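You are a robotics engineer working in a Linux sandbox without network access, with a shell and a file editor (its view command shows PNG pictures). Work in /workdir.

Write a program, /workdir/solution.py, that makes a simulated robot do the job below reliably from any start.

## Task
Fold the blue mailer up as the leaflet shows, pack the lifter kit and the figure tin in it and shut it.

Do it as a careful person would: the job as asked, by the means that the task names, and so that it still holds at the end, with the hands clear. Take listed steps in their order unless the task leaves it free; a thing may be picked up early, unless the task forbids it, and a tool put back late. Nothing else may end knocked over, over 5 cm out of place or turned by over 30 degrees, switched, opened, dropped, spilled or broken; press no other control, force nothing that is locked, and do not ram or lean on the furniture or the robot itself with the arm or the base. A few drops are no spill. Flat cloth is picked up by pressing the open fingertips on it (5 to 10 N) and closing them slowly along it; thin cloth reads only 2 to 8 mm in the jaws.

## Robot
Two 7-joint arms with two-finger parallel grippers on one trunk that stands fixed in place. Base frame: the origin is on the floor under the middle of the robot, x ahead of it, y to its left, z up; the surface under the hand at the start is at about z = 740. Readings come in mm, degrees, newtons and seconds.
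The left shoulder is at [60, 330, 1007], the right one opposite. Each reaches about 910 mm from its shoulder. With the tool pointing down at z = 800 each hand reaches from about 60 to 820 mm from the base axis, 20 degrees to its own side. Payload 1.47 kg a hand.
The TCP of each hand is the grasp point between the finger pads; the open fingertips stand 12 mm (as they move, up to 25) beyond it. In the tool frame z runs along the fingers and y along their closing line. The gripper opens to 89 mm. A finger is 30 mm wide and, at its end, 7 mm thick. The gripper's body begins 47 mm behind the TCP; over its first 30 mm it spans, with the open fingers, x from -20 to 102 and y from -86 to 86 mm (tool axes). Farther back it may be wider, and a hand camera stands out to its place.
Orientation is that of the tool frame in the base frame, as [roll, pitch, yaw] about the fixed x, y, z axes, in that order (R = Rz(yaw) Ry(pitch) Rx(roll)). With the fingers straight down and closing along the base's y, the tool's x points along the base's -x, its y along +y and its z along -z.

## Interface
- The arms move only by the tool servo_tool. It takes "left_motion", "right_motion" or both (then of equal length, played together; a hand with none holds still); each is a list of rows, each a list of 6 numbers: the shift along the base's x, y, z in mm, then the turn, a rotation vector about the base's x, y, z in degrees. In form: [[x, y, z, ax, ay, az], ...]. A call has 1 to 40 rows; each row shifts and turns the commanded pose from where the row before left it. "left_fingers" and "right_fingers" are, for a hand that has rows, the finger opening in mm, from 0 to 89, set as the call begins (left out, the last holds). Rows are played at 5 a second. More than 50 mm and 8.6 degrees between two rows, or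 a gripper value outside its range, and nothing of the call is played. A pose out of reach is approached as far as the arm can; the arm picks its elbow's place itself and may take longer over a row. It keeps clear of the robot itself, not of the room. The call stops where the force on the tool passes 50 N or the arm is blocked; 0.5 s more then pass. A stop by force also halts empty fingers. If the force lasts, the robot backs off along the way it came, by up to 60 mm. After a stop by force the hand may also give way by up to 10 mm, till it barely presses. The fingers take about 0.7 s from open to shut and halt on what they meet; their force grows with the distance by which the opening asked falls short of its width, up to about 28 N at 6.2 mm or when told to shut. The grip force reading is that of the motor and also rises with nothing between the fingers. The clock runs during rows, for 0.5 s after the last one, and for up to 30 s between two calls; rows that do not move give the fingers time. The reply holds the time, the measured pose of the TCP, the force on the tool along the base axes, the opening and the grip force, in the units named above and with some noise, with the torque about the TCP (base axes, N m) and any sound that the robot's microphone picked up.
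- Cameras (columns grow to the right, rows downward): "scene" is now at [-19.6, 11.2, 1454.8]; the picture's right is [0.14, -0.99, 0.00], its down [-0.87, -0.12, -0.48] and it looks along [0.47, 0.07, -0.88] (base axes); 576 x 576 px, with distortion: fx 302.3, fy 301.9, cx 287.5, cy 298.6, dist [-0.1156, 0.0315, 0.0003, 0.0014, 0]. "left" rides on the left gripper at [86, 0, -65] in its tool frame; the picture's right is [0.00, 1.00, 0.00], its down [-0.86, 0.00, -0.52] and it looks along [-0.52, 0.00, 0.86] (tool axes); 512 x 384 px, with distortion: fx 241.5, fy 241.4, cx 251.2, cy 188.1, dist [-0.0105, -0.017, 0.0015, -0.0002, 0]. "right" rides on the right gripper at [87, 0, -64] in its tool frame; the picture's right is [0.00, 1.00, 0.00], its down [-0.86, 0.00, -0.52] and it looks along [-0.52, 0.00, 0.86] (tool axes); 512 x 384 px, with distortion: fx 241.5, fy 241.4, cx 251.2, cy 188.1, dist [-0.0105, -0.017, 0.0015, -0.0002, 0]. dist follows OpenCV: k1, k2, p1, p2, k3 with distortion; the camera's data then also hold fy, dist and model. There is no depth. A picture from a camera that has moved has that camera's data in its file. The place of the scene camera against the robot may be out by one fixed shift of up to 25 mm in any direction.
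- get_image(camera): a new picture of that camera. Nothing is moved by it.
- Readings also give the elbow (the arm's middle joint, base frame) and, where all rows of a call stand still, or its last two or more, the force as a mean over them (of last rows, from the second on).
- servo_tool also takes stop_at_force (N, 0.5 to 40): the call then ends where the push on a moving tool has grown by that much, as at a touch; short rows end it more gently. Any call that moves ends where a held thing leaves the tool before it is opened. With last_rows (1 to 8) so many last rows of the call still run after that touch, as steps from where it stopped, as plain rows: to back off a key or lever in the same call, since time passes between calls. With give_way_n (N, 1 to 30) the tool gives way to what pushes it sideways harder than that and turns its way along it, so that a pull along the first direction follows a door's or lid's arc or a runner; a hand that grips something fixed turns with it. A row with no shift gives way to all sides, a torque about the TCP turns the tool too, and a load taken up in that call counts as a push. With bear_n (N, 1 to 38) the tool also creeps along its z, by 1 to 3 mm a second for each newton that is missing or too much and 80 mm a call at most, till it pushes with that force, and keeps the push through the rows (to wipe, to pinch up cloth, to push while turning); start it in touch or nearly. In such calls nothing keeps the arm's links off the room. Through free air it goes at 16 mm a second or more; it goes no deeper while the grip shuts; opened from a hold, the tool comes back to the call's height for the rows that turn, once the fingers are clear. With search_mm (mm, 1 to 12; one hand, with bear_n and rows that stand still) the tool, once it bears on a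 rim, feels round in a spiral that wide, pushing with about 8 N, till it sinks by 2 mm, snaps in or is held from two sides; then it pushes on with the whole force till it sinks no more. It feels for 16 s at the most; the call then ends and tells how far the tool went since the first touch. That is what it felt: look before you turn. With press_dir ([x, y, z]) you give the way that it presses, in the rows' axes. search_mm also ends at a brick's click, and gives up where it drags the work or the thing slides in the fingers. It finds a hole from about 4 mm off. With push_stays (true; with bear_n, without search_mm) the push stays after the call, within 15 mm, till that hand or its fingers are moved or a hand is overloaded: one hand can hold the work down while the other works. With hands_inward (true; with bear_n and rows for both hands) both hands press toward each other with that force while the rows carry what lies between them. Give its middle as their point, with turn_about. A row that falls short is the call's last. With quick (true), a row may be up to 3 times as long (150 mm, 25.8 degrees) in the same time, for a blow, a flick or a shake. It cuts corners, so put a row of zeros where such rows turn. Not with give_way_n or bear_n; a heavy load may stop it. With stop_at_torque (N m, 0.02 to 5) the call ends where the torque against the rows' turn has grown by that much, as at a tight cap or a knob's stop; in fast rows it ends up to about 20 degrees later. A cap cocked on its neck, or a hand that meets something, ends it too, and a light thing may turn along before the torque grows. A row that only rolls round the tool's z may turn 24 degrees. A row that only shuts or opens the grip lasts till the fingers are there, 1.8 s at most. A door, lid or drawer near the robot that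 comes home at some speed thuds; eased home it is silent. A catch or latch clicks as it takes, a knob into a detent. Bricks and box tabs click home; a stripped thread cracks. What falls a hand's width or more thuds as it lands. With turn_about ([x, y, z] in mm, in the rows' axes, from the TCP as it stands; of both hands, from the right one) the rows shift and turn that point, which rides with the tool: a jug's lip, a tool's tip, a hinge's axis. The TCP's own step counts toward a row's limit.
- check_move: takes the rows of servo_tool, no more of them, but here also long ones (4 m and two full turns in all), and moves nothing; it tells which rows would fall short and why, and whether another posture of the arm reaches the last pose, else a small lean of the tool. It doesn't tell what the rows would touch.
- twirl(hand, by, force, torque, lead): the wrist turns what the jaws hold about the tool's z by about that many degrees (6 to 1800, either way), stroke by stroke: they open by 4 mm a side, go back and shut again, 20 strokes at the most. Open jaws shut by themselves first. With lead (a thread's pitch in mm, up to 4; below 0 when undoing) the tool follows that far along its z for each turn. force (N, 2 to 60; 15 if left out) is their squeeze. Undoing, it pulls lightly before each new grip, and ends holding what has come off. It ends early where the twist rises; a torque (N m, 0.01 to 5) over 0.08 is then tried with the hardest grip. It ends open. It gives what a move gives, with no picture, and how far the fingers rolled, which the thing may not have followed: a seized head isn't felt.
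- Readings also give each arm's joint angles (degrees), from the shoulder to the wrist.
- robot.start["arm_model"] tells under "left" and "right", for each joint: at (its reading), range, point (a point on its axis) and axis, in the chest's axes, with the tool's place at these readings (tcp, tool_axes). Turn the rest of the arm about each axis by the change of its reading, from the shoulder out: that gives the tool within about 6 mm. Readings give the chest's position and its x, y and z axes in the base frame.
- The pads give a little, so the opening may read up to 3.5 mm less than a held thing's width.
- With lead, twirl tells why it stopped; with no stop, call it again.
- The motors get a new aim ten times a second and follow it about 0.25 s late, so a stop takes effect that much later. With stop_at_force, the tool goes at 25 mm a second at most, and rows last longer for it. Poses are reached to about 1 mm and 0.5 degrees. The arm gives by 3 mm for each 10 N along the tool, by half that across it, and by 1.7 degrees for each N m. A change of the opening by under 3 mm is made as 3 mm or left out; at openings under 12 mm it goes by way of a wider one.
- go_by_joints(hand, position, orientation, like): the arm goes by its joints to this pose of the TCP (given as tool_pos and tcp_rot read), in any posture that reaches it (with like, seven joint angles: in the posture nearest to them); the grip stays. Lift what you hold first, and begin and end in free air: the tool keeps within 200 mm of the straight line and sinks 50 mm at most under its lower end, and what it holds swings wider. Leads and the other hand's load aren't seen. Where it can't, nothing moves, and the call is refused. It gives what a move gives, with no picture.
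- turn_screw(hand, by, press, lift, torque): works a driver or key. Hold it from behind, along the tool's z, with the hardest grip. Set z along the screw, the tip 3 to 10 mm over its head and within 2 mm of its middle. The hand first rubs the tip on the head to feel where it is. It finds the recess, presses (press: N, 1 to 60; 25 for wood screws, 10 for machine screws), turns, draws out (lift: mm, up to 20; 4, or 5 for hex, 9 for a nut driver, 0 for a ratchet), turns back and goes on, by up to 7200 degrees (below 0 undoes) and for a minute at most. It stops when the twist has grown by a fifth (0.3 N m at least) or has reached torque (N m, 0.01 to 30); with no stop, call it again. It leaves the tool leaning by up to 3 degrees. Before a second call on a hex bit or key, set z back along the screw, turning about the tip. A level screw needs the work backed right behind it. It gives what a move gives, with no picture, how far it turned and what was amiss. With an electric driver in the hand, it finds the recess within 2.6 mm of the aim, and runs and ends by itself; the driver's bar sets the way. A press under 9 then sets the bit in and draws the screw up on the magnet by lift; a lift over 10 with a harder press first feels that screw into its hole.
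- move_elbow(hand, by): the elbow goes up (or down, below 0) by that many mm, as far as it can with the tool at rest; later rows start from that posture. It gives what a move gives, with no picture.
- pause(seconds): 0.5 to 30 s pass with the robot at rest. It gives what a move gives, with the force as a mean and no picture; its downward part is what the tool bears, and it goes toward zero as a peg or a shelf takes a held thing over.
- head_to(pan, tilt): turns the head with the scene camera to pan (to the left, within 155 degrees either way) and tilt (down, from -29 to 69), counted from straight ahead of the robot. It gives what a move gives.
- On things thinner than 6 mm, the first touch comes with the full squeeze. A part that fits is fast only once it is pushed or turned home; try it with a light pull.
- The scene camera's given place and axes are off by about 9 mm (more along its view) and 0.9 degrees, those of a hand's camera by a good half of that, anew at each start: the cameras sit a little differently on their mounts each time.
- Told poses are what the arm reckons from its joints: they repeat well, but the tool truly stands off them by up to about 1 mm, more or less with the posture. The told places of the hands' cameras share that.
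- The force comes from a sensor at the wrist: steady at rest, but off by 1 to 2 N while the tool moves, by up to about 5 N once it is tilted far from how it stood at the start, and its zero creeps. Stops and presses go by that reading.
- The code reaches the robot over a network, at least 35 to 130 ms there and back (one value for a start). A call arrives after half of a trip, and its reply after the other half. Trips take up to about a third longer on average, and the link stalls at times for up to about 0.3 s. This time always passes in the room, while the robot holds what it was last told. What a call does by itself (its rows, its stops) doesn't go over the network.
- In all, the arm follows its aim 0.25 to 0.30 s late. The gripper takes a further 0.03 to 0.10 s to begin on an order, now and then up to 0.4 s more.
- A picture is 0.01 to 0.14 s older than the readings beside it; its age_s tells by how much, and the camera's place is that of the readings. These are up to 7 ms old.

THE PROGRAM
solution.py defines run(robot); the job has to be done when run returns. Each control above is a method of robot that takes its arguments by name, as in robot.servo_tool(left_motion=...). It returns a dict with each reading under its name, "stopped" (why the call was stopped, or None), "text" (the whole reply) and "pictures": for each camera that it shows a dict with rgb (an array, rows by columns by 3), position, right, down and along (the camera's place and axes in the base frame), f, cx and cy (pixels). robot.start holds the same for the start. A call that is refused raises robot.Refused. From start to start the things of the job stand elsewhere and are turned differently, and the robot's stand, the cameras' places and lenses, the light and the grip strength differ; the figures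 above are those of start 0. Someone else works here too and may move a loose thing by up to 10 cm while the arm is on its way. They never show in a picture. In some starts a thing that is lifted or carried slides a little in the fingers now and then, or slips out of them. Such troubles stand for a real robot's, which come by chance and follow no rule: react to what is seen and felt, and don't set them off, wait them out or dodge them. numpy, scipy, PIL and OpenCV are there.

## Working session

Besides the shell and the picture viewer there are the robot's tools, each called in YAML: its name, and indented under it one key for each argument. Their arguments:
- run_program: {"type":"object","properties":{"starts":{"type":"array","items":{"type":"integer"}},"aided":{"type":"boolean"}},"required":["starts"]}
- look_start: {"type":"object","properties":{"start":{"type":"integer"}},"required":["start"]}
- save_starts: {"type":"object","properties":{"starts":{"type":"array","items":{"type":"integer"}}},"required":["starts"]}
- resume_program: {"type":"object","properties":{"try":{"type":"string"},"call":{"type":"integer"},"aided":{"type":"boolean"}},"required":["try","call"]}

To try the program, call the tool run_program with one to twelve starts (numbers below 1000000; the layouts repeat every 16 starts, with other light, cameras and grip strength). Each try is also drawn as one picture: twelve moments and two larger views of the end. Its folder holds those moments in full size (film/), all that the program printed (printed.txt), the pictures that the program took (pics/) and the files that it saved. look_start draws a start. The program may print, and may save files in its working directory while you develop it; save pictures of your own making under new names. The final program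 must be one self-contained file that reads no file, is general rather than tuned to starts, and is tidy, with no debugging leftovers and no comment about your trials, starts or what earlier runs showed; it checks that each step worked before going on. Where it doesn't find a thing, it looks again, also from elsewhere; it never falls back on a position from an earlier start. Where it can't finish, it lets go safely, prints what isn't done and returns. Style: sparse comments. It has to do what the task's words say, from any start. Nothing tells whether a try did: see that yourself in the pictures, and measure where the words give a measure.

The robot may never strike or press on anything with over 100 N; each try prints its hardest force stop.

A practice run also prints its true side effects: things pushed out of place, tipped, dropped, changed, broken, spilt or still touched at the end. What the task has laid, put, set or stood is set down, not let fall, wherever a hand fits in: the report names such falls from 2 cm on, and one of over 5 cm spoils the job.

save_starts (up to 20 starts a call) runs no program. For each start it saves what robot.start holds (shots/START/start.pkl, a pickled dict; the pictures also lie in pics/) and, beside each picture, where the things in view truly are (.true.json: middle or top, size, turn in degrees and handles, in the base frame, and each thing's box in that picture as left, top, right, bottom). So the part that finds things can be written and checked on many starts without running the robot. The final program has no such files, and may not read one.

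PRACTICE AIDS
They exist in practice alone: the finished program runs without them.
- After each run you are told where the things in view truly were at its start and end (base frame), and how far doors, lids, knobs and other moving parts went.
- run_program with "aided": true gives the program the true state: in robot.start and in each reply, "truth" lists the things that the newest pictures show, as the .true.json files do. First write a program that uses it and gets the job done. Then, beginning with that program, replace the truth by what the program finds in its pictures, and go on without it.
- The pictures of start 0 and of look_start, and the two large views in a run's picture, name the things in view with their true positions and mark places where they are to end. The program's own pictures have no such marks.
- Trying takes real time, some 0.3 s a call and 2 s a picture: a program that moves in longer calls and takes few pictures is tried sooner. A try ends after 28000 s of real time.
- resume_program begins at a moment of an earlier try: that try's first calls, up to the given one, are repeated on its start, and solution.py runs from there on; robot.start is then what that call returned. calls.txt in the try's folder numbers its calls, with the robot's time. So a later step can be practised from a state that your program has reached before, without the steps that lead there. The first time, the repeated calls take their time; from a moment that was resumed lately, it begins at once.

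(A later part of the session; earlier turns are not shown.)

run_program:
  starts: [256,257,258,259,264,269]
  aided: true

```text
start 256: the program ran to its end; ended at 674 s after 382 calls; force stops 0; side effects: none; picture: runs/059_start256/film.png
truly, at the start (base frame, mm): blue mailer middle [329.0, 153.0, 741.0], turned -63.0 degrees; lifter kit middle [471.0, -110.0, 759.0], turned -58.0 degrees; blue mailer inside top [333.0, 155.0, 743.0], turned -63.0 degrees; figure tin middle [384.0, -159.0, 758.0], turned -65.0 degrees; blue mailer back wall middle [404.0, 191.0, 741.0], turned to -0.0 degrees (shut 90.0, open 0.0); blue mailer lid middle [476.0, 228.0, 741.0], turned to -0.0 degrees (shut 90.0, open 0.0); blue mailer left back ear middle [354.0, 286.0, 741.0], turned to 0.0 degrees (shut 90.0, open 0.0); swap goods board middle [428.0, -134.0, 745.0], turned -61.0 degrees; blue mailer left lid wing middle [431.0, 317.0, 741.0], turned to 0.0 degrees (shut 90.0, open 0.0); blue mailer right inner wall middle [414.0, -15.0, 741.0], turned to -0.0 degrees (shut 90.0, open 0.0); blue mailer left outer wall middle [275.0, 261.0, 741.0], turned to -0.0 degrees (shut 90.0, open 0.0); blue mailer right back ear middle [451.0, 94.0, 741.0], turned to 0.0 degrees (shut 90.0, open 0.0); blue mailer right wall top middle [399.0, 15.0, 741.0], turned to -0.0 degrees (shut 90.0, open 0.0); blue mailer tuck flap middle [546.0, 263.0, 741.0], turned to -0.0 degrees (shut 90.0, open 0.0); blue mailer right lid wing middle [521.0, 138.0, 741.0], turned to 0.0 degrees (shut 90.0, open 0.0); blue mailer left wall top middle [260.0, 292.0, 741.0], turned to -0.0 degrees (shut 90.0, open 0.0)
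truly, at the end (base frame, mm): blue mailer left wall top middle [383.0, 284.0, 804.0], turned to 91.9 degrees (shut 90.0, open 0.0); blue mailer right wall top middle [389.0, 114.0, 805.0], turned to 88.7 degrees (shut 90.0, open 0.0); blue mailer left lid wing middle [385.0, 276.0, 779.0], turned to 89.0 degrees (shut 90.0, open 0.0); blue mailer left outer wall middle [383.0, 287.0, 773.0], turned to 89.6 degrees (shut 90.0, open 0.0); blue mailer right lid wing middle [391.0, 122.0, 779.0], turned to 89.1 degrees (shut 90.0, open 0.0); blue mailer right outer wall middle [389.0, 111.0, 773.0], turned to 89.6 degrees (shut 90.0, open 0.0); blue mailer left inner wall middle [383.0, 280.0, 774.0], turned to 87.4 degrees (shut 90.0, open 0.0); blue mailer right inner wall middle [389.0, 118.0, 774.0], turned to 90.7 degrees (shut 90.0, open 0.0); blue mailer lid middle [386.0, 199.0, 802.0], turned to 91.3 degrees (shut 90.0, open 0.0); swap goods board middle [428.0, -135.0, 745.0], turned -61.0 degrees; blue mailer front wall middle [334.0, 197.0, 773.0], turned to 89.2 degrees (shut 90.0, open 0.0); blue mailer tuck flap middle [337.0, 197.0, 772.0], turned to 88.3 degrees (shut 90.0, open 0.0); blue mailer back wall middle [437.0, 201.0, 773.0], turned to 91.2 degrees (shut 90.0, open 0.0); mailer leaflet middle [749.0, 142.0, 873.0], turned -105.0 degrees
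truly, parts that move: blue mailer back wall turns from 90 (shut) to 0 (open) degrees: -0 at the start, -0 to 144.1 on the way, 91.2 at the end; blue mailer lid turns from 90 (shut) to 0 (open) degrees: -0 at the start, -101.8 to 91.5 on the way, 91.3 at the end; blue mailer left back ear turns from 90 (shut) to 0 (open) degrees: 0 at the start, -17.3 to 154.1 on the way, 89.4 at the end; blue mailer left lid wing turns from 90 (shut) to 0 (open) degrees: 0 at the start, 0 to 154.9 on the way, 89 at the end; blue mailer right inner wall turns from 90 (shut) to 0 (open) degrees: -0 at the start, -0 to 108.9 on the way, 90.7 at the end; blue mailer left outer wall turns from 90 (shut) to 0 (open) degrees: -0 at the start, -0 to 90.4 on the way, 89.6 at the end; blue mailer right back ear turns from 90 (shut) to 0 (open) degrees: 0 at the start, -17.3 to 152.4 on the way, 89.4 at the end; blue mailer right wall top turns from 90 (shut) to 0 (open) degrees: -0 at the start, -0.1 to 99.2 on the way, 88.7 at the end
1 tuck_in:1181<shut:1191  r[-37.9  -0.4 101.7] e[ 0.1 -0.4  0.6] F[0.5 0.2 1.8] w0.0 j[ 24  43  49  92 -36  61  -9] 
372 tuck_in:1182<shut:1191  r[-38.1  -0.3  86.4] e[-0.2  0.1  0.7] F[ 0.6 -0.7  5.3] w0.0 j[ 24  44  48  93 -37  60  -9] 
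374 rest:742<shut:1192  r[ -31.  -149.5  218.7] e[-1.   0.5 -1.3] F[-0.1  0.4  0.5] w0.0 j[-17   8  72 115  -9  63 -35] 
375 rest:744<shut:1192 go_by_joints right [-76  55 110 152 -15  18 -48] [161.9, -540.9, 1191.2] 
376 rest:745<shut:1192  r[ -28.2 -199.3  259.8] e[-0.4 -0.1 -0.1] F[-0.  -0.2  0.2] w88.9 j[-76  55 110 153 -15  18 -48] 
377 rest:742<shut:1193  l[  1.9 199.7 167.8] e[-0.1 -0.8 -4.8] F[ 0.1 -0.7  0.5] w9.2 j[-113   17   73  134   31   80  -49] 
378 rest:744<shut:1193 go_by_joints left [-140   34  108  132   17   85 -117] [-25.1, 464.9, 1257.9] 
379 rest:745<shut:1193  l[-12.4 200.6 260.1] e[-0.  -0.1 -0.1] F[-0.  -0.6  0.5] w88.9 j[-140   34  108  132   17   85 -117] 
382 LOOK shut:1195 [384.1 198.2   2.3] err [-1.9 -0.8  0.3] q [534  22] lid*=86/91  1s
........................................................................................................................................................................................................................................................................................................................................................................................................................................................................................................................................................................................................................................................................................................................................................................................................................................................................................................................................................................................................................................................................................................................................................................................................................................................................................................................................................................................................................................................................................................................................

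start 257: the program ran to its end; ended at 569 s after 380 calls; force stops 0; side effects: none; picture: runs/059_start257/film.png
truly, at the start (base frame, mm): blue mailer middle [334.0, 108.0, 741.0], turned -118.0 degrees; lifter kit middle [430.0, -341.0, 759.0], turned -107.0 degrees; blue mailer inside top [338.0, 106.0, 743.0], turned -118.0 degrees; figure tin middle [336.0, -307.0, 758.0], turned -114.0 degrees; swap goods board middle [383.0, -324.0, 745.0], turned -110.0 degrees; blue mailer right lid wing middle [431.0, -58.0, 741.0], turned to 0.0 degrees (shut 90.0, open 0.0); blue mailer back wall middle [407.0, 68.0, 741.0], turned to -0.0 degrees (shut 90.0, open 0.0); blue mailer right back ear middle [355.0, -26.0, 741.0], turned to 0.0 degrees (shut 90.0, open 0.0); blue mailer left back ear middle [457.0, 164.0, 741.0], turned to 0.0 degrees (shut 90.0, open 0.0); blue mailer lid middle [479.0, 30.0, 741.0], turned to -0.0 degrees (shut 90.0, open 0.0); blue mailer left outer wall middle [391.0, 213.0, 741.0], turned to -0.0 degrees (shut 90.0, open 0.0); blue mailer tuck flap middle [547.0, -7.0, 741.0], turned to -0.0 degrees (shut 90.0, open 0.0); blue mailer front wall middle [261.0, 147.0, 741.0], turned to 0.0 degrees (shut 90.0, open 0.0); blue mailer right outer wall middle [277.0, 2.0, 741.0], turned to -0.0 degrees (shut 90.0, open 0.0); blue mailer left lid wing middle [526.0, 118.0, 741.0], turned to 0.0 degrees (shut 90.0, open 0.0); blue mailer left wall top middle [408.0, 244.0, 741.0], turned to -0.0 degrees (shut 90.0, open 0.0)
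truly, at the end (base frame, mm): blue mailer middle [411.0, 162.0, 741.0], turned -87.0 degrees; lifter kit middle [430.0, -341.0, 759.0], turned -107.0 degrees; blue mailer inside top [415.0, 162.0, 743.0], turned -87.0 degrees; figure tin middle [336.0, -307.0, 758.0], turned -114.0 degrees; blue mailer left lid wing middle [481.0, 243.0, 855.0], turned to 89.1 degrees (shut 90.0, open 0.0); blue mailer right lid wing middle [489.0, 89.0, 855.0], turned to 90.1 degrees (shut 90.0, open 0.0); blue mailer left wall top middle [406.0, 247.0, 804.0], turned to 92.9 degrees (shut 90.0, open 0.0); blue mailer right wall top middle [415.0, 77.0, 805.0], turned to 89.4 degrees (shut 90.0, open 0.0); blue mailer left outer wall middle [406.0, 250.0, 773.0], turned to 89.6 degrees (shut 90.0, open 0.0); blue mailer right outer wall middle [416.0, 73.0, 773.0], turned to 89.6 degrees (shut 90.0, open 0.0); blue mailer right front ear middle [386.0, 75.0, 772.0], turned to 89.4 degrees (shut 90.0, open 0.0); blue mailer left inner wall middle [407.0, 243.0, 774.0], turned to 86.4 degrees (shut 90.0, open 0.0); blue mailer left front ear middle [377.0, 245.0, 772.0], turned to 89.4 degrees (shut 90.0, open 0.0); blue mailer right inner wall middle [415.0, 80.0, 774.0], turned to 90.0 degrees (shut 90.0, open 0.0); blue mailer tuck flap middle [526.0, 168.0, 896.0], turned to 72.5 degrees (shut 90.0, open 0.0); blue mailer left back ear middle [435.0, 248.0, 772.0], turned to 89.4 degrees (shut 90.0, open 0.0)
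truly, parts that move: blue mailer right lid wing turns from 90 (shut) to 0 (open) degrees: 0 at the start, 0 to 156.4 on the way, 90.1 at the end; blue mailer back wall turns from 90 (shut) to 0 (open) degrees: -0 at the start, -0 to 143.3 on the way, 89.4 at the end; blue mailer right back ear turns from 90 (shut) to 0 (open) degrees: 0 at the start, -14.8 to 154.8 on the way, 89.4 at the end; blue mailer left back ear turns from 90 (shut) to 0 (open) degrees: 0 at the start, -14.8 to 154.3 on the way, 89.4 at the end; blue mailer lid turns from 90 (shut) to 0 (open) degrees: -0 at the start, -100 to 3.3 on the way, -47.8 at the end; blue mailer left outer wall turns from 90 (shut) to 0 (open) degrees: -0 at the start, -0 to 90.4 on the way, 89.6 at the end; blue mailer tuck flap turns from 90 (shut) to 0 (open) degrees: -0 at the start, -1.1 to 134.3 on the way, 72.5 at the end; blue mailer front wall turns from 90 (shut) to 0 (open) degrees: 0 at the start, -18.7 to 146 on the way, 89.9 at the end
1 park:737<pack:1131 go_by_joints right [-128   45  129  124  -18   85 -105] [-21.1, -501.0, 1237.0] 
373 SPOT lifter kit scene (array([ 431.9, -338.7,  750.2]), 73) miss 0.39 err (array([1.9, 2.3, 0.7]), np.float64(0.4))
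375 pick:1095<pack:1131  r[  -5.9 -500.8  203.9] e[ 0.4 -0.4 -0.7] F[0.2 0.4 0.3] w67.7 j[-134   24  136  137  -18   62  -60] 
376 SPOT lifter kit right None miss 1.50 err None
Trouble: the lifter kit is not where it was
377 let_go:763<retreat:778  r[  -6.  -500.4  204.1] e[-0.1  0.4  0.2] F[0.1 0.4 0.3] w87.6 j[-134   24  136  138  -18   62  -60] 
378 rest:742<retreat:778  r[  -5.  -168.1  270.9] e[0.3 1.9 0.9] F[0.3 0.4 0.9] w87.6 j[-108   -1  150  108    1   71  -32] 
379 rest:744<retreat:778 go_by_joints right [-81  57 109 150 -12  24 -55] [146.9, -557.0, 1179.0] 
380 rest:745<retreat:778  r[ -30.9 -198.3  259.8] e[-0.3  0.3 -0.3] F[ 0.2 -0.   0.3] w87.6 j[-81  57 109 150 -12  24 -55] 
Not done (it has not worked in four attempts): packing the kit, packing the tin, shutting the lid
........................................................................................................................................................................................................................................................................................................................................................................................................................................................................................................................................................................................................................................................................................................................................................................................................................................................................................................................................................................................................................................................................................................................................................................................................................................................................................................................................................................................................................................................................................................................................

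start 258: the program ran to its end; ended at 756 s after 480 calls; force stops 0; side effects: lifter kit was let fall 3 cm into its place; picture: runs/059_start258/film.png
truly, at the start (base frame, mm): blue mailer middle [335.0, 180.0, 741.0], turned -106.0 degrees; lifter kit middle [397.0, -107.0, 759.0], turned -2.0 degrees; blue mailer inside top [339.0, 179.0, 743.0], turned -106.0 degrees; figure tin middle [388.0, -207.0, 758.0], turned -9.0 degrees; swap goods board middle [393.0, -157.0, 745.0], turned -5.0 degrees; blue mailer left back ear middle [443.0, 261.0, 741.0], turned to 0.0 degrees (shut 90.0, open 0.0); blue mailer left lid wing middle [521.0, 231.0, 741.0], turned to 0.0 degrees (shut 90.0, open 0.0); blue mailer left outer wall middle [369.0, 296.0, 741.0], turned to -0.0 degrees (shut 90.0, open 0.0); blue mailer left wall top middle [378.0, 329.0, 741.0], turned to -0.0 degrees (shut 90.0, open 0.0); blue mailer left inner wall middle [388.0, 362.0, 741.0], turned to -0.0 degrees (shut 90.0, open 0.0); blue mailer back wall middle [415.0, 157.0, 741.0], turned to -0.0 degrees (shut 90.0, open 0.0); blue mailer right lid wing middle [465.0, 38.0, 741.0], turned to 0.0 degrees (shut 90.0, open 0.0); blue mailer lid middle [493.0, 135.0, 741.0], turned to -0.0 degrees (shut 90.0, open 0.0); blue mailer right back ear middle [383.0, 54.0, 741.0], turned to 0.0 degrees (shut 90.0, open 0.0); blue mailer left front ear middle [287.0, 306.0, 741.0], turned to -0.0 degrees (shut 90.0, open 0.0); blue mailer right inner wall middle [282.0, -1.0, 741.0], turned to -0.0 degrees (shut 90.0, open 0.0)
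truly, at the end (base frame, mm): blue mailer middle [419.0, 232.0, 741.0], turned -88.0 degrees; lifter kit middle [394.0, 20.0, 749.0], turned 92.0 degrees; blue mailer inside top [423.0, 232.0, 743.0], turned -88.0 degrees; figure tin middle [388.0, -207.0, 758.0], turned -9.0 degrees; blue mailer left lid wing middle [489.0, 311.0, 855.0], turned to 89.5 degrees (shut 90.0, open 0.0); blue mailer right lid wing middle [495.0, 156.0, 855.0], turned to 87.1 degrees (shut 90.0, open 0.0); blue mailer left wall top middle [415.0, 317.0, 804.0], turned to 92.0 degrees (shut 90.0, open 0.0); blue mailer right wall top middle [422.0, 146.0, 805.0], turned to 87.1 degrees (shut 90.0, open 0.0); blue mailer left outer wall middle [415.0, 320.0, 773.0], turned to 89.6 degrees (shut 90.0, open 0.0); blue mailer right outer wall middle [422.0, 143.0, 773.0], turned to 89.6 degrees (shut 90.0, open 0.0); blue mailer right front ear middle [393.0, 146.0, 772.0], turned to 89.4 degrees (shut 90.0, open 0.0); blue mailer left inner wall middle [416.0, 313.0, 774.0], turned to 87.4 degrees (shut 90.0, open 0.0); blue mailer left front ear middle [387.0, 316.0, 772.0], turned to 89.4 degrees (shut 90.0, open 0.0); blue mailer right inner wall middle [421.0, 150.0, 774.0], turned to 92.2 degrees (shut 90.0, open 0.0); blue mailer tuck flap middle [533.0, 236.0, 896.0], turned to 71.9 degrees (shut 90.0, open 0.0); blue mailer lid middle [507.0, 235.0, 838.0], turned to -48.5 degrees (shut 90.0, open 0.0)
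truly, parts that move: blue mailer left back ear turns from 90 (shut) to 0 (open) degrees: 0 at the start, -15.9 to 153.3 on the way, 89.4 at the end; blue mailer left lid wing turns from 90 (shut) to 0 (open) degrees: 0 at the start, 0 to 157.1 on the way, 89.5 at the end; blue mailer left outer wall turns from 90 (shut) to 0 (open) degrees: -0 at the start, -0 to 90.3 on the way, 89.6 at the end; blue mailer left wall top turns from 90 (shut) to 0 (open) degrees: -0 at the start, -0 to 98.9 on the way, 92 at the end; blue mailer left inner wall turns from 90 (shut) to 0 (open) degrees: -0 at the start, -0 to 108.3 on the way, 87.4 at the end; blue mailer back wall turns from 90 (shut) to 0 (open) degrees: -0 at the start, -0 to 143.5 on the way, 90.1 at the end; blue mailer right lid wing turns from 90 (shut) to 0 (open) degrees: 0 at the start, 0 to 151.3 on the way, 87.1 at the end; blue mailer lid turns from 90 (shut) to 0 (open) degrees: -0 at the start, -101.5 to 3.1 on the way, -48.5 at the end
park:737<pack:1131 go_by_joints right [-127   45  129  124  -19   86 -105] [-18.9, -501.2, 1238.1] 
473 SPOT lifter kit scene (array([388.6,  20. , 749.9]), 93) miss 0.38 err (array([-5.4,  0. , 10.4]), np.float64(0.9))
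475 pick:1095<pack:1131  r[ -37.1 -210.2  205.4] e[-0.4 -0.3  1.1] F[-0.  -0.1  0. ] w68.0 j[-103   -4  150  117    2   60  -48] 
476 SPOT lifter kit right None miss 1.50 err None
Trouble: the lifter kit is not where it was
477 let_go:763<retreat:778  r[ -37.3 -210.4  204.3] e[-0.2 -0.2 -1.1] F[-0.1 -0.2  0.1] w88.0 j[-103   -4  150  117    2   60  -48] 
478 rest:742<retreat:778  r[ -37.5 -169.6  269.8] e[-0.4  0.4 -0.2] F[0.  0.1 0.6] w88.0 j[-99  -7 147 102   4  72 -46] 
479 rest:744<retreat:778 go_by_joints right [-64  51 103 144 -13  16 -49] [202.0, -507.0, 1200.0] 
480 rest:745<retreat:778  r[ -26.7 -199.6  260.1] e[ 0.9 -0.2  0.3] F[ 0.1 -0.  -0.4] w88.0 j[-64  51 103 144 -13  16 -49] 
Not done (it has not worked in four attempts): packing the kit, packing the tin, shutting the lid
........................................................................................................................................................................................................................................................................................................................................................................................................................................................................................................................................................................................................................................................................................................................................................................................................................................................................................................................................................................................................................................................................................................................................................................................................................................................................................................................................................................................................................................................................................................................................

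start 259: the program ran to its end; ended at 682 s after 383 calls; force stops 0; side effects: none; picture: runs/059_start259/film.png
truly, at the start (base frame, mm): blue mailer middle [330.0, 93.0, 741.0], turned -83.0 degrees; lifter kit middle [479.0, -245.0, 759.0], turned -9.0 degrees; blue mailer inside top [334.0, 94.0, 743.0], turned -83.0 degrees; figure tin middle [459.0, -343.0, 758.0], turned -16.0 degrees; swap goods board middle [469.0, -294.0, 745.0], turned -12.0 degrees; blue mailer back wall middle [413.0, 103.0, 741.0], turned to -0.0 degrees (shut 90.0, open 0.0); blue mailer right inner wall middle [352.0, -94.0, 741.0], turned to -0.0 degrees (shut 90.0, open 0.0); blue mailer left back ear middle [399.0, 210.0, 741.0], turned to 0.0 degrees (shut 90.0, open 0.0); blue mailer left outer wall middle [316.0, 212.0, 741.0], turned to -0.0 degrees (shut 90.0, open 0.0); blue mailer lid middle [494.0, 112.0, 741.0], turned to -0.0 degrees (shut 90.0, open 0.0); blue mailer right wall top middle [348.0, -61.0, 741.0], turned to -0.0 degrees (shut 90.0, open 0.0); blue mailer right back ear middle [424.0, -4.0, 741.0], turned to 0.0 degrees (shut 90.0, open 0.0); blue mailer front wall middle [248.0, 84.0, 741.0], turned to 0.0 degrees (shut 90.0, open 0.0); blue mailer right outer wall middle [344.0, -26.0, 741.0], turned to -0.0 degrees (shut 90.0, open 0.0); blue mailer left lid wing middle [482.0, 212.0, 741.0], turned to 0.0 degrees (shut 90.0, open 0.0); blue mailer left wall top middle [312.0, 247.0, 741.0], turned to -0.0 degrees (shut 90.0, open 0.0)
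truly, at the end (base frame, mm): blue mailer right wall top middle [412.0, 43.0, 805.0], turned to 90.1 degrees (shut 90.0, open 0.0); blue mailer left wall top middle [404.0, 213.0, 804.0], turned to 92.0 degrees (shut 90.0, open 0.0); blue mailer right lid wing middle [413.0, 51.0, 779.0], turned to 89.0 degrees (shut 90.0, open 0.0); blue mailer right outer wall middle [412.0, 40.0, 773.0], turned to 89.6 degrees (shut 90.0, open 0.0); blue mailer left outer wall middle [404.0, 217.0, 773.0], turned to 89.6 degrees (shut 90.0, open 0.0); blue mailer left lid wing middle [406.0, 205.0, 779.0], turned to 89.9 degrees (shut 90.0, open 0.0); blue mailer right inner wall middle [412.0, 47.0, 774.0], turned to 89.2 degrees (shut 90.0, open 0.0); blue mailer left inner wall middle [404.0, 209.0, 774.0], turned to 87.4 degrees (shut 90.0, open 0.0); blue mailer lid middle [408.0, 128.0, 802.0], turned to 91.3 degrees (shut 90.0, open 0.0); blue mailer front wall middle [356.0, 126.0, 773.0], turned to 89.2 degrees (shut 90.0, open 0.0); blue mailer tuck flap middle [359.0, 126.0, 772.0], turned to 88.3 degrees (shut 90.0, open 0.0); blue mailer back wall middle [459.0, 130.0, 773.0], turned to 91.1 degrees (shut 90.0, open 0.0); swap goods board middle [469.0, -294.0, 745.0], turned -12.0 degrees; mailer leaflet middle [748.0, 30.0, 873.0], turned -91.0 degrees
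truly, parts that move: blue mailer back wall turns from 90 (shut) to 0 (open) degrees: -0 at the start, -0 to 143.1 on the way, 91.1 at the end; blue mailer right inner wall turns from 90 (shut) to 0 (open) degrees: -0 at the start, -0 to 107.9 on the way, 89.2 at the end; blue mailer left back ear turns from 90 (shut) to 0 (open) degrees: 0 at the start, -14.4 to 153.7 on the way, 89.4 at the end; blue mailer left outer wall turns from 90 (shut) to 0 (open) degrees: -0 at the start, -0 to 90.4 on the way, 89.6 at the end; blue mailer lid turns from 90 (shut) to 0 (open) degrees: -0 at the start, -100 to 91.5 on the way, 91.3 at the end; blue mailer right wall top turns from 90 (shut) to 0 (open) degrees: -0 at the start, -0 to 99.1 on the way, 90.1 at the end; blue mailer right back ear turns from 90 (shut) to 0 (open) degrees: 0 at the start, -14.4 to 153 on the way, 89.4 at the end; blue mailer front wall turns from 90 (shut) to 0 (open) degrees: 0 at the start, -20.4 to 146.7 on the way, 89.2 at the end
-62] 
372 tuck_in:1181<shut:1191  r[-38.    0.4 102.5] e[0.  0.4 1.4] F[0.  0.6 1. ] w0.0 j[-77 -38 124 105  37  58 -60] 
373 tuck_in:1182<shut:1191  r[-38.    0.2  86.4] e[-0.  -0.2 -0.1] F[0.5 0.4 2.5] w0.0 j[-78 -39 125 106  38  56 -61] 
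375 rest:742<shut:1192  r[ -30.2 -150.5  218.4] e[-0.2 -0.5 -1.6] F[-0.2 -0.1 -0.1] w0.0 j[-32 -14  71 123  14  63 -60] 
376 rest:744<shut:1192 go_by_joints right [-88  60 111 152 -11  29 -58] [115.0, -574.0, 1168.1] 
377 rest:745<shut:1192  r[ -28.1 -198.8  259.9] e[ 0.1 -0.  -0.1] F[-0.2  0.   0. ] w88.8 j[-88  61 111 152 -11  30 -58] 
378 rest:742<shut:1193  l[  1.4 198.2 166.4] e[-0.1 -0.  -5.6] F[ 1.2  0.  -0.4] w10.4 j[-118   13   88  141   42   74  -48] 
379 rest:744<shut:1193 go_by_joints left [-134   42  113  138   16   73 -107] [-28.9, 494.1, 1238.9] 
380 rest:745<shut:1193  l[-11.3 200.9 259.9] e[0.1 0.1 0. ] F[ 1.3 -0.4 -0.2] w88.8 j[-133   42  112  138   16   73 -107] 
383 LOOK shut:1195 [406.3 128.5   2.5] err [-1.7  0.5 -0.5] q [544   3] lid*=90/91  1s
........................................................................................................................................................................................................................................................................................................................................................................................................................................................................................................................................................................................................................................................................................................................................................................................................................................................................................................................................................................................................................................................................................................................................................................................................................................................................................................................................................................................................................................................................................................................................

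start 264: the program ran to its end; ended at 591 s after 379 calls; force stops 0; side effects: none; picture: runs/059_start264/film.png
truly, at the start (base frame, mm): blue mailer middle [369.0, 71.0, 741.0], turned -116.0 degrees; lifter kit middle [434.0, -287.0, 759.0], turned 78.0 degrees; blue mailer inside top [373.0, 70.0, 743.0], turned -116.0 degrees; figure tin middle [530.0, -313.0, 758.0], turned 71.0 degrees; blue mailer left back ear middle [489.0, 133.0, 741.0], turned to 0.0 degrees (shut 90.0, open 0.0); blue mailer back wall middle [444.0, 35.0, 741.0], turned to -0.0 degrees (shut 90.0, open 0.0); blue mailer left outer wall middle [421.0, 180.0, 741.0], turned to -0.0 degrees (shut 90.0, open 0.0); blue mailer left lid wing middle [561.0, 91.0, 741.0], turned to 0.0 degrees (shut 90.0, open 0.0); blue mailer lid middle [518.0, 0.0, 741.0], turned to -0.0 degrees (shut 90.0, open 0.0); blue mailer left wall top middle [436.0, 211.0, 741.0], turned to -0.0 degrees (shut 90.0, open 0.0); blue mailer left inner wall middle [451.0, 242.0, 741.0], turned to -0.0 degrees (shut 90.0, open 0.0); swap goods board middle [482.0, -300.0, 745.0], turned 75.0 degrees; blue mailer left front ear middle [342.0, 204.0, 741.0], turned to -0.0 degrees (shut 90.0, open 0.0); blue mailer front wall middle [295.0, 107.0, 741.0], turned to 0.0 degrees (shut 90.0, open 0.0); blue mailer right back ear middle [396.0, -61.0, 741.0], turned to 0.0 degrees (shut 90.0, open 0.0); blue mailer right lid wing middle [474.0, -90.0, 741.0], turned to 0.0 degrees (shut 90.0, open 0.0)
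truly, at the end (base frame, mm): blue mailer middle [421.0, 134.0, 741.0], turned -88.0 degrees; lifter kit middle [434.0, -287.0, 759.0], turned 78.0 degrees; blue mailer inside top [425.0, 134.0, 743.0], turned -88.0 degrees; figure tin middle [530.0, -313.0, 758.0], turned 71.0 degrees; blue mailer left lid wing middle [491.0, 214.0, 855.0], turned to 90.5 degrees (shut 90.0, open 0.0); blue mailer right lid wing middle [498.0, 59.0, 855.0], turned to 85.9 degrees (shut 90.0, open 0.0); blue mailer left wall top middle [417.0, 219.0, 804.0], turned to 94.2 degrees (shut 90.0, open 0.0); blue mailer right wall top middle [425.0, 49.0, 805.0], turned to 88.0 degrees (shut 90.0, open 0.0); blue mailer left outer wall middle [417.0, 222.0, 773.0], turned to 89.6 degrees (shut 90.0, open 0.0); blue mailer right outer wall middle [425.0, 45.0, 773.0], turned to 89.6 degrees (shut 90.0, open 0.0); blue mailer left inner wall middle [418.0, 215.0, 773.0], turned to 85.1 degrees (shut 90.0, open 0.0); blue mailer left front ear middle [389.0, 218.0, 771.0], turned to 89.5 degrees (shut 90.0, open 0.0); blue mailer right front ear middle [396.0, 48.0, 771.0], turned to 89.4 degrees (shut 90.0, open 0.0); blue mailer right inner wall middle [424.0, 53.0, 774.0], turned to 91.4 degrees (shut 90.0, open 0.0); blue mailer tuck flap middle [536.0, 139.0, 896.0], turned to 72.6 degrees (shut 90.0, open 0.0); blue mailer lid middle [510.0, 138.0, 838.0], turned to -48.7 degrees (shut 90.0, open 0.0)
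truly, parts that move: blue mailer left back ear turns from 90 (shut) to 0 (open) degrees: 0 at the start, -15 to 153.8 on the way, 89.4 at the end; blue mailer back wall turns from 90 (shut) to 0 (open) degrees: -0 at the start, -0 to 143.4 on the way, 90.1 at the end; blue mailer left outer wall turns from 90 (shut) to 0 (open) degrees: -0 at the start, -0 to 90.1 on the way, 89.6 at the end; blue mailer left lid wing turns from 90 (shut) to 0 (open) degrees: 0 at the start, 0 to 158.3 on the way, 90.5 at the end; blue mailer lid turns from 90 (shut) to 0 (open) degrees: -0 at the start, -101.9 to 2.6 on the way, -48.7 at the end; blue mailer left wall top turns from 90 (shut) to 0 (open) degrees: -0 at the start, -0 to 97.7 on the way, 94.2 at the end; blue mailer left inner wall turns from 90 (shut) to 0 (open) degrees: -0 at the start, -0 to 109.7 on the way, 85.1 at the end; blue mailer left front ear turns from 90 (shut) to 0 (open) degrees: -0 at the start, -23.1 to 152.1 on the way, 89.5 at the end
ack:1131 go_by_joints right [-128   45  129  124  -19   85 -105] [-21.1, -502.0, 1236.1] 
372 SPOT lifter kit scene (array([ 433.8, -287.6,  750.3]), 80) miss 0.40 err (array([-0.2, -0.6,  0.8]), np.float64(1.6))
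374 pick:1095<pack:1131  r[  -4.5 -420.6  204.5] e[ 0.2 -0.1 -0.2] F[ 1.1 -0.3  1. ] w68.0 j[-129   22  139  137  -16   61  -60] 
375 SPOT lifter kit right None miss 1.50 err None
Trouble: the lifter kit is not where it was
376 let_go:763<retreat:778  r[  -4.5 -420.6  204.7] e[0.  0.  0.2] F[ 0.1 -0.2  0.4] w88.0 j[-129   22  139  137  -16   61  -60] 
377 rest:742<retreat:778  r[  -4.8 -169.6  271.2] e[-0.6  0.4  1.2] F[ 0.1 -0.2  0.2] w88.0 j[-110    2  150  112   -1   70  -40] 
378 rest:744<retreat:778 go_by_joints right [-85  59 109 149 -11  29 -59] [129.0, -569.0, 1171.0] 
379 rest:745<retreat:778  r[ -27.8 -199.6  260. ] e[ 0.7 -0.7  0. ] F[ 0.1 -0.2  0.6] w88.0 j[-86  59 109 149 -11  29 -59] 
Not done (it has not worked in four attempts): packing the kit, packing the tin, shutting the lid
........................................................................................................................................................................................................................................................................................................................................................................................................................................................................................................................................................................................................................................................................................................................................................................................................................................................................................................................................................................................................................................................................................................................................................................................................................................................................................................................................................................................................................................................................................................................................

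start 269: the program ran to its end; ended at 643 s after 381 calls; force stops 0; side effects: none; picture: runs/059_start269/film.png
truly, at the start (base frame, mm): blue mailer middle [523.0, 218.0, 741.0], turned -74.0 degrees; lifter kit middle [513.0, -136.0, 759.0], turned 17.0 degrees; blue mailer inside top [526.0, 219.0, 743.0], turned -74.0 degrees; figure tin middle [537.0, -234.0, 758.0], turned 10.0 degrees; swap goods board middle [525.0, -185.0, 745.0], turned 14.0 degrees; blue mailer right inner wall middle [575.0, 36.0, 741.0], turned to -0.0 degrees (shut 90.0, open 0.0); blue mailer right front ear middle [474.0, 92.0, 741.0], turned to -0.0 degrees (shut 90.0, open 0.0); blue mailer right wall top middle [565.0, 69.0, 741.0], turned to -0.0 degrees (shut 90.0, open 0.0); blue mailer front wall middle [443.0, 195.0, 741.0], turned to 0.0 degrees (shut 90.0, open 0.0); blue mailer right outer wall middle [556.0, 102.0, 741.0], turned to -0.0 degrees (shut 90.0, open 0.0); blue mailer left front ear middle [415.0, 299.0, 741.0], turned to -0.0 degrees (shut 90.0, open 0.0); blue mailer left outer wall middle [490.0, 333.0, 741.0], turned to -0.0 degrees (shut 90.0, open 0.0); blue mailer left wall top middle [480.0, 367.0, 741.0], turned to -0.0 degrees (shut 90.0, open 0.0); blue mailer back wall middle [603.0, 241.0, 741.0], turned to -0.0 degrees (shut 90.0, open 0.0); blue mailer right back ear middle [631.0, 137.0, 741.0], turned to 0.0 degrees (shut 90.0, open 0.0); blue mailer left inner wall middle [471.0, 399.0, 741.0], turned to -0.0 degrees (shut 90.0, open 0.0)
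truly, at the end (base frame, mm): blue mailer right wall top middle [420.0, 73.0, 805.0], turned to 89.4 degrees (shut 90.0, open 0.0); blue mailer left wall top middle [417.0, 243.0, 804.0], turned to 91.5 degrees (shut 90.0, open 0.0); blue mailer right outer wall middle [420.0, 69.0, 773.0], turned to 89.6 degrees (shut 90.0, open 0.0); blue mailer right lid wing middle [421.0, 81.0, 779.0], turned to 90.8 degrees (shut 90.0, open 0.0); blue mailer left outer wall middle [417.0, 246.0, 773.0], turned to 89.6 degrees (shut 90.0, open 0.0); blue mailer left lid wing middle [419.0, 235.0, 779.0], turned to 90.4 degrees (shut 90.0, open 0.0); blue mailer right inner wall middle [420.0, 76.0, 774.0], turned to 89.9 degrees (shut 90.0, open 0.0); blue mailer left inner wall middle [417.0, 239.0, 774.0], turned to 87.8 degrees (shut 90.0, open 0.0); blue mailer lid middle [419.0, 158.0, 802.0], turned to 91.2 degrees (shut 90.0, open 0.0); blue mailer tuck flap middle [370.0, 157.0, 772.0], turned to 88.4 degrees (shut 90.0, open 0.0); blue mailer front wall middle [367.0, 157.0, 773.0], turned to 89.3 degrees (shut 90.0, open 0.0); blue mailer back wall middle [470.0, 159.0, 773.0], turned to 91.1 degrees (shut 90.0, open 0.0); swap goods board middle [525.0, -185.0, 745.0], turned 14.0 degrees
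truly, parts that move: blue mailer right inner wall turns from 90 (shut) to 0 (open) degrees: -0 at the start, -0 to 109.9 on the way, 89.9 at the end; blue mailer right front ear turns from 90 (shut) to 0 (open) degrees: -0 at the start, -21.9 to 154.9 on the way, 89.4 at the end; blue mailer right wall top turns from 90 (shut) to 0 (open) degrees: -0 at the start, -0 to 99.2 on the way, 89.4 at the end; blue mailer front wall turns from 90 (shut) to 0 (open) degrees: 0 at the start, -20.2 to 146.2 on the way, 89.3 at the end; blue mailer right outer wall turns from 90 (shut) to 0 (open) degrees: -0 at the start, -0 to 90.4 on the way, 89.6 at the end; blue mailer left front ear turns from 90 (shut) to 0 (open) degrees: -0 at the start, -21.9 to 153.8 on the way, 90 at the end; blue mailer left outer wall turns from 90 (shut) to 0 (open) degrees: -0 at the start, -0 to 90.4 on the way, 89.6 at the end; blue mailer left wall top turns from 90 (shut) to 0 (open) degrees: -0 at the start, -0 to 97.2 on the way, 91.5 at the end
tuck_in:1181<shut:1191  r[-38.2   0.2 101.9] e[-0.2  0.2  0.8] F[-0.1 -0.1  0.5] w0.0 j[ 16  41  50  97 -36  59 -12] 
371 tuck_in:1182<shut:1191  r[-38.4   0.4  86.3] e[-0.2  0.2  0.4] F[ 0.4 -0.1  1.3] w0.0 j[ 17  42  49  98 -37  58 -12] 
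373 rest:742<shut:1192  r[ -29.3 -150.2  219.2] e[ 0.7 -0.2 -0.8] F[-0.4 -0.3 -0.6] w0.0 j[-27   4  74 117  -4  62 -42] 
374 rest:744<shut:1192 go_by_joints right [-81  57 109 149 -12  25 -56] [146.0, -557.0, 1178.9] 
375 rest:745<shut:1192  r[ -23.5 -199.7  260.2] e[ 0.1  0.1 -0.4] F[-0.  -0.3 -0.3] w88.7 j[-81  57 108 149 -12  25 -56] 
376 rest:742<shut:1193  l[  1.6 198.4 166.8] e[ 0.  -0.5 -5.7] F[-1.2  0.  -0.2] w9.3 j[-102   20   72  133   34   75  -45] 
377 rest:744<shut:1193 go_by_joints left [-133   33  108  132   21   79 -114] [-2.9, 472.2, 1261.0] 
378 rest:745<shut:1193  l[-16.6 201.3 260.3] e[-0.4  0.4  0.2] F[-0.9 -0.3 -0.3] w88.7 j[-133   33  108  132   21   79 -114] 
381 LOOK shut:1195 [417.3 158.8   1.1] err [-1.7  0.8  0.1] q [542   4] lid*=91/91  1s
........................................................................................................................................................................................................................................................................................................................................................................................................................................................................................................................................................................................................................................................................................................................................................................................................................................................................................................................................................................................................................................................................................................................................................................................................................................................................................................................................................................................................................................................................................................................................
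```

```bash
cd /workdir; for s in 256 257 258 259 264 269; do echo == $s; grep -E '!!|Trouble|Not done|SPOT|PLACE|heard|ELB' runs/059_start$s/printed.txt | cut -c1-190 | sed -e 's/array//g; s/np.float64//g' | head -34; done
```

```text
== 256
10 survey:800  l[338.3 171.4 200.5] e[-0.1  0.8 -1. ] F[-0.2  0.2  0.3] w88.9 j[-107   64  121  158  -30   53  -46] ELB584 
20 SPOT lifter kit scene (([ 474. , -111.1,  750.5]), 121) miss 0.36 err (([ 3. , -1.1,  1. ]), (-1.1))
20 SPOT figure tin scene (([ 387.1, -161. ,  749.7]), 114) miss 0.30 err (([ 3.1, -2. ,  0.2]), (-0.7))
PLACE True [335.3 150.7  27.2] -> [370. 210.   0.]
96 SPOT lifter kit scene (([ 474.6, -112. ,  750.4]), 121) miss 0.34 err (([ 3.6, -2. ,  0.9]), (-0.9))
97 SPOT figure tin scene (([ 387. , -161.3,  749.8]), 114) miss 0.30 err (([ 3. , -2.3,  0.3]), (-1.3))
PLACE False [366.6 204.3   1.9] -> [390. 200.   2.]
195 roll_side:1030  l[-23.5  84.4  90. ] e[ 0.5 -0.6  5.6] F[-6.2 -0.4 16.3] w0.0 j[-123   29  127  160  -34   44 -144]  heard: click
237 roll_side:1030  r[-23.9 -83.4  90.4] e[0.1 1.6 6. ] F[-1.8 -2.3 11.6] w0.0 j[  10   34   52  110  -34   53 -104]  heard: click
308 SPOT lifter kit right (([ 471.1, -110. ,  752.2]), 122) miss 0.41 err (([ 0.1, -0. ,  2.7]), (0.1))
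310 SPOT lifter kit right (([ 471.8, -109.7,  751.7]), 122) miss 0.41 err (([0.8, 0.3, 2.2]), (-0.0))
324 SPOT lifter kit right (([384.1, 201.9, 739.4]), 93) miss 0.39 err (([-0.9,  2.9, -3.1]), (0.8))
326 SPOT figure tin right (([ 384.3, -159.9,  748.5]), 115) miss 0.43 err (([ 0.3, -0.9, -1. ]), (0.0))
328 SPOT figure tin right (([ 385. , -160.1,  749.8]), 115) miss 0.39 err (([ 1. , -1.1,  0.3]), (-0.4))
342 SPOT figure tin right (([385.5, 200.5, 762.6]), 92) miss 0.67 err (([-0.5, -1.5,  1.1]), (-0.4))
== 257
10 survey:800  l[358.2 165.9 200.3] e[-0.1  0.7 -1.2] F[0.4 0.  0.3] w88.8 j[-105   58  119  155  -26   49  -50] ELB568 
20 SPOT lifter kit scene (([ 432. , -338.8,  750.2]), 73) miss 0.39 err (([2. , 2.2, 0.7]), (0.4))
20 SPOT figure tin scene (([ 338.9, -306.9,  749.6]), 68) miss 0.43 err (([2.9, 0.1, 0.1]), (2.0))
PLACE True [334.6 102.6 -27.6] -> [400. 210.   4.]
95 SPOT lifter kit scene (([ 432. , -338.7,  750.2]), 74) miss 0.40 err (([2. , 2.3, 0.7]), (0.6))
96 SPOT figure tin scene (([ 338.8, -306.9,  749.5]), 68) miss 0.43 err (([2.8, 0.1, 0. ]), (1.9))
PLACE False [397.7 204.6   4.4] -> [410. 160.   2.]
140 pinch:758<fold_ears:957  l[-57.8  40.8  59.2] e[-0.2  0.8 -0.5] F[ 0.3 -0.1  0.1] w54.8 j[ -99   50   78  164   25   23 -135] ELB566 
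141 pinch:759<fold_ears:957  l[-58.2  40.5  59.7] e[-0.6  0.5  0. ] F[ 0.3 -0.1  0.3] w2.8 j[-100   50   78  164   25   23 -134] ELB566 
194 roll_side:1030  l[-24.3  83.1  90.1] e[-0.3 -1.9  5.7] F[-6.3  1.6 16.3] w0.0 j[-109   22  122  154  -29   42 -140]  heard: click
236 roll_side:1030  r[-24.1 -83.3  90.1] e[-0.1  1.7  5.7] F[-2.8 -2.9 11.5] w0.0 j[   1   32   56  114  -34   52 -109]  heard: click
307 SPOT lifter kit right None miss 1.50 err None
Trouble: the lifter kit is not where it was
322 SPOT lifter kit right None miss 1.50 err None
323 SPOT lifter kit left None miss 1.50 err None
324 SPOT lifter kit scene (([ 436.6, -342.4,  743.4]), 74) miss 0.39 err (([ 6.6, -1.4, -6.1]), (1.3))
327 SPOT lifter kit scene (([ 432. , -338.7,  750.2]), 74) miss 0.40 err (([2. , 2.3, 0.7]), (0.6))
330 SPOT lifter kit right None miss 1.50 err None
Trouble: the lifter kit is not where it was
345 SPOT lifter kit right None miss 1.50 err None
346 SPOT lifter kit left None miss 1.50 err None
347 SPOT lifter kit scene (([ 437. , -342.8,  743.4]), 74) miss 0.43 err (([ 7. , -1.8, -6.1]), (0.7))
350 SPOT lifter kit scene (([ 432. , -338.7,  750.2]), 74) miss 0.39 err (([2. , 2.3, 0.7]), (0.6))
353 SPOT lifter kit right None miss 1.50 err None
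Trouble: the lifter kit is not where it was
368 SPOT lifter kit right None miss 1.50 err None
369 SPOT lifter kit left None miss 1.50 err None
370 SPOT lifter kit scene (([ 436.3, -342.1,  743.4]), 74) miss 0.41 err (([ 6.3, -1.1, -6.1]), (0.7))
373 SPOT lifter kit scene (([ 431.9, -338.7,  750.2]), 73) miss 0.39 err (([1.9, 2.3, 0.7]), (0.4))
376 SPOT lifter kit right None miss 1.50 err None
Trouble: the lifter kit is not where it was
Not done (it has not worked in four attempts): packing the kit, packing the tin, shutting the lid
== 258
10 survey:800  l[335.5 196.7 201.1] e[-0.4  0.3 -0.4] F[ 0.5 -0.2  0.1] w88.8 j[-112   67  121  158  -29   57  -50] ELB587 
20 SPOT lifter kit scene (([ 395.7, -107.2,  750.1]), 0) miss 0.38 err (([-1.3, -0.2,  0.6]), (2.3))
20 SPOT figure tin scene (([ 387.8, -207.5,  749.5]), 173) miss 0.23 err (([-0.2, -0.5, -0. ]), (2.0))
Trouble: the front edge does not come up
PLACE True [334.8 173.5 -15.6] -> [410. 200.   2.]
194 SPOT lifter kit scene (([ 396.1, -107.4,  750. ]), 1) miss 0.40 err (([-0.9, -0.4,  0.5]), (2.5))
195 SPOT figure tin scene (([ 388. , -207.7,  749.5]), 173) miss 0.25 err (([-0. , -0.7, -0. ]), (2.0))
PLACE False [407.1 193.3   1.8] -> [420. 230.   2.]
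280 roll_side:1013  l[-23.9 228.9  29.7] e[ 0.1 -0.3 -0.5] F[-0.1 -0.1 -0.1] w0.0 j[-111   54   68  133  -17   56 -152] ELB579 
293 roll_side:1030  l[-23.4  84.3  89.7] e[ 0.6 -0.7  5.3] F[-6.4  0.2 16.4] w0.0 j[-116   27  115  154  -36   44 -148]  heard: click
335 roll_side:1030  r[-23.9 -84.   89.8] e[0.1 1.  5.4] F[-2.2 -2.7  9.3] w0.0 j[  16   40   48   98  -34   57 -106]  heard: click
406 SPOT lifter kit right (([ 395.7, -106.6,  751. ]), 178) miss 0.36 err (([-1.3,  0.4,  1.5]), (0.4))
408 SPOT lifter kit right (([ 395.1, -107.3,  751.1]), 178) miss 0.37 err (([-1.9, -0.3,  1.6]), (0.2))
412 put_in:1113<pack:1132  r[ -29.2 -183.    67.4] e[ -29.2 -183.    15. ] F[-0.1  0.   0. ] w46.8 j[-104  -22  151  119   16   42  -55] !!stopped in row 23 (right hand): the held thing left
Trouble: stopped in row 23 (right hand): the held thing left the tool; the commanded pose is now the measured one
428 SPOT lifter kit right (([390.6,  17.8, 739.3]), 94) miss 1.44 err (([-3.4, -2.2, -0.2]), (2.3))
431 SPOT lifter kit scene (([388.5,  20.2, 749.9]), 93) miss 0.34 err (([-5.5,  0.2, 10.4]), (1.1))
434 SPOT lifter kit right None miss 1.50 err None
Trouble: the lifter kit is not where it was
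449 SPOT lifter kit right (([390.5,  18.3, 739. ]), 94) miss 1.42 err (([-3.5, -1.7, -0.5]), (2.4))
452 SPOT lifter kit scene (([388.8,  19.6, 749.8]), 93) miss 0.42 err (([-5.2, -0.4, 10.3]), (0.8))
455 SPOT lifter kit right None miss 1.50 err None
Trouble: the lifter kit is not where it was
470 SPOT lifter kit right (([390.6,  18. , 739. ]), 94) miss 1.47 err (([-3.4, -2. , -0.5]), (2.3))
473 SPOT lifter kit scene (([388.6,  20. , 749.9]), 93) miss 0.38 err (([-5.4,  0. , 10.4]), (0.9))
476 SPOT lifter kit right None miss 1.50 err None
Trouble: the lifter kit is not where it was
Not done (it has not worked in four attempts): packing the kit, packing the tin, shutting the lid
== 259
20 SPOT lifter kit scene (([ 482. , -245.5,  750.1]), 173) miss 0.41 err (([ 3. , -0.5,  0.6]), (2.5))
20 SPOT figure tin scene (([ 462.3, -345.1,  749.4]), 166) miss 0.31 err (([ 3.3, -2.1, -0.1]), (1.5))
PLACE True [335.9  85.    6.2] -> [370. 120.   2.]
95 SPOT lifter kit scene (([ 482. , -245.4,  750.1]), 173) miss 0.39 err (([ 3. , -0.4,  0.6]), (2.5))
96 SPOT figure tin scene (([ 462.2, -345.1,  749.4]), 165) miss 0.31 err (([ 3.2, -2.1, -0.1]), (1.5))
PLACE False [366.6 112.1   2.6] -> [410. 130.   2.]
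140 pinch:758<fold_ears:957  l[-57.1  39.6  59.2] e[-0.4 -0.4 -0.6] F[ 0.3 -0.4 -0.4] w54.8 j[ -92   52   78  164   27   17 -133] ELB570 
141 pinch:759<fold_ears:957  l[-57.1  40.   59.3] e[-0.5  0.  -0.5] F[ 0.2  0.1 -0.5] w2.8 j[ -92   52   78  164   27   17 -132] ELB570 
194 roll_side:1030  l[-23.6  84.   89.6] e[ 0.4 -1.   5.2] F[-5.7  1.4 15. ] w0.0 j[-106   18  124  153  -23   40 -141]  heard: click
236 roll_side:1030  r[-23.8 -84.1  89.8] e[0.2 0.9 5.4] F[-3.1 -3.  12.5] w0.0 j[  -7   29   60  120  -34   50 -109]  heard: click
307 SPOT lifter kit right (([ 478.6, -244.1,  751. ]), 172) miss 0.30 err (([-0.4,  0.9,  1.5]), (0.7))
309 SPOT lifter kit right (([ 479.3, -244.4,  751.4]), 172) miss 0.36 err (([0.3, 0.6, 1.9]), (0.6))
324 SPOT lifter kit right (([406.6, 135. , 738.5]), 93) miss 0.46 err (([-0.4,  5. , -4. ]), (0.5))
326 SPOT figure tin right (([ 458. , -341.9,  749. ]), 165) miss 0.39 err (([-1. ,  1.1, -0.5]), (0.5))
328 SPOT figure tin right (([ 457.4, -342.1,  750. ]), 164) miss 0.45 err (([-1.6,  0.9,  0.5]), (0.4))
343 SPOT figure tin right (([408.9, 137.7, 757.9]), 93) miss 0.57 err (([ 0.9,  6.7, -3.6]), (-0.3))
== 264
20 SPOT lifter kit scene (([ 433.8, -287.5,  750.4]), 80) miss 0.36 err (([-0.2, -0.5,  0.9]), (1.6))
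20 SPOT figure tin scene (([ 532.1, -314.6,  749.6]), 73) miss 0.41 err (([ 2.1, -1.6,  0.1]), (2.2))
PLACE True [371.   63.4 -25.5] -> [390. 120.   2.]
97 SPOT lifter kit scene (([ 434.4, -287.5,  750.5]), 81) miss 0.37 err (([ 0.4, -0.5,  1. ]), (2.5))
98 SPOT figure tin scene (([ 532.5, -315. ,  749.6]), 73) miss 0.45 err (([ 2.5, -2. ,  0.1]), (1.8))
PLACE False [387.3 113.1   2.4] -> [420. 130.   2.]
142 pinch:758<fold_ears:957  l[-56.7  40.5  60.4] e[0.1 0.5 0.6] F[-0.4 -0.4  0.5] w54.8 j[ -91   53   77  162   27   17 -132] ELB573 
143 pinch:759<fold_ears:957  l[-57.1  40.1  60.7] e[-0.3  0.1  0.9] F[-0.3 -0.1  0.5] w2.9 j[ -91   53   78  163   27   17 -132] ELB573 
196 roll_side:1030  l[-23.9  83.1  89.5] e[ 0.1 -1.9  5.1] F[-6.7  0.1 16.5] w0.0 j[-101   16  118  151  -22   39 -143]  heard: click
238 roll_side:1030  r[-23.8 -83.7  89.6] e[0.2 1.3 5.2] F[-2.1 -2.4 10.5] w0.0 j[  -5   31   58  117  -35   51 -110]  heard: click
309 SPOT lifter kit right None miss 1.50 err None
Trouble: the lifter kit is not where it was
324 SPOT lifter kit right None miss 1.50 err None
325 SPOT lifter kit left (([ 433.6, -301.3,  744.1]), 77) miss 0.50 err (([ -0.4, -14.3,  -5.4]), (-1.5))
328 SPOT lifter kit scene (([ 433.7, -287.4,  750.4]), 80) miss 0.37 err (([-0.3, -0.4,  0.9]), (1.6))
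331 SPOT lifter kit right None miss 1.50 err None
Trouble: the lifter kit is not where it was
346 SPOT lifter kit right None miss 1.50 err None
347 SPOT lifter kit left (([ 433.6, -300.8,  744.1]), 77) miss 0.49 err (([ -0.4, -13.8,  -5.4]), (-1.5))
350 SPOT lifter kit scene (([ 434.2, -287.4,  750.5]), 80) miss 0.38 err (([ 0.2, -0.4,  1. ]), (2.5))
353 SPOT lifter kit right None miss 1.50 err None
Trouble: the lifter kit is not where it was
368 SPOT lifter kit right None miss 1.50 err None
369 SPOT lifter kit left (([ 433.6, -300.8,  744.1]), 77) miss 0.49 err (([ -0.4, -13.8,  -5.4]), (-1.5))
372 SPOT lifter kit scene (([ 433.8, -287.6,  750.3]), 80) miss 0.40 err (([-0.2, -0.6,  0.8]), (1.6))
375 SPOT lifter kit right None miss 1.50 err None
Trouble: the lifter kit is not where it was
Not done (it has not worked in four attempts): packing the kit, packing the tin, shutting the lid
== 269
20 SPOT lifter kit scene (([ 515. , -134.7,  749.9]), 19) miss 0.87 err (([2. , 1.3, 0.4]), (1.8))
20 SPOT figure tin scene (([ 542.1, -233.7,  749.6]), 11) miss 0.25 err (([5.1, 0.3, 0.1]), (0.7))
PLACE True [530.  215.5  15.5] -> [430. 160.   2.]
95 SPOT lifter kit scene (([ 514.9, -134.8,  749.9]), 19) miss 0.87 err (([1.9, 1.2, 0.4]), (1.8))
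96 SPOT figure tin scene (([ 542.1, -233.7,  749.6]), 11) miss 0.27 err (([5.1, 0.3, 0.1]), (0.6))
PLACE False [429.6 154.5   2.9] -> [420. 160.   0.]
140 pinch:758<fold_ears:957  l[-57.7  39.4  59. ] e[-0.4 -0.6 -0.7] F[-0.5  0.2 -0.5] w54.9 j[ -95   50   76  160   23   26 -134] ELB565 
141 pinch:759<fold_ears:957  l[-56.7  39.8  59.2] e[ 0.6 -0.2 -0.5] F[-0.7  0.2 -0.5] w2.8 j[ -95   50   76  160   23   26 -133] ELB565 
181 roll_side:1013  l[-24.  228.8  29.6] e[ 0.  -0.4 -0.6] F[-0.7  0.5 -0.6] w0.0 j[-106   49   69  142  -13   47 -150] ELB569 
194 roll_side:1030  l[-24.2  83.4  89.7] e[-0.2 -1.6  5.3] F[-6.6  0.3 15.7] w0.0 j[-106   21  118  153  -29   41 -143]  heard: click
236 roll_side:1030  r[-24.8 -83.1  90. ] e[-0.8  1.9  5.6] F[-2.3 -3.  10. ] w0.0 j[   1   33   56  113  -35   52 -106]  heard: click
307 SPOT lifter kit right (([ 513.3, -135.2,  751.6]), 18) miss 0.38 err (([0.3, 0.8, 2.1]), (0.5))
309 SPOT lifter kit right (([ 513.2, -136.3,  751.2]), 17) miss 0.45 err (([ 0.2, -0.3,  1.7]), (0.3))
323 SPOT lifter kit right (([417.1, 164.1, 738.9]), 92) miss 0.41 err (([-0.9,  4.1, -3.6]), (0.6))
325 SPOT figure tin right (([ 536.1, -233.1,  750. ]), 10) miss 0.36 err (([-0.9,  0.9,  0.5]), (0.1))
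327 SPOT figure tin right (([ 536.5, -233.7,  750.2]), 10) miss 0.41 err (([-0.5,  0.3,  0.7]), (0.2))
341 SPOT figure tin right (([421.4, 164.6, 759.3]), 91) miss 0.55 err (([ 1.4,  4.6, -2.2]), (-0.2))
```

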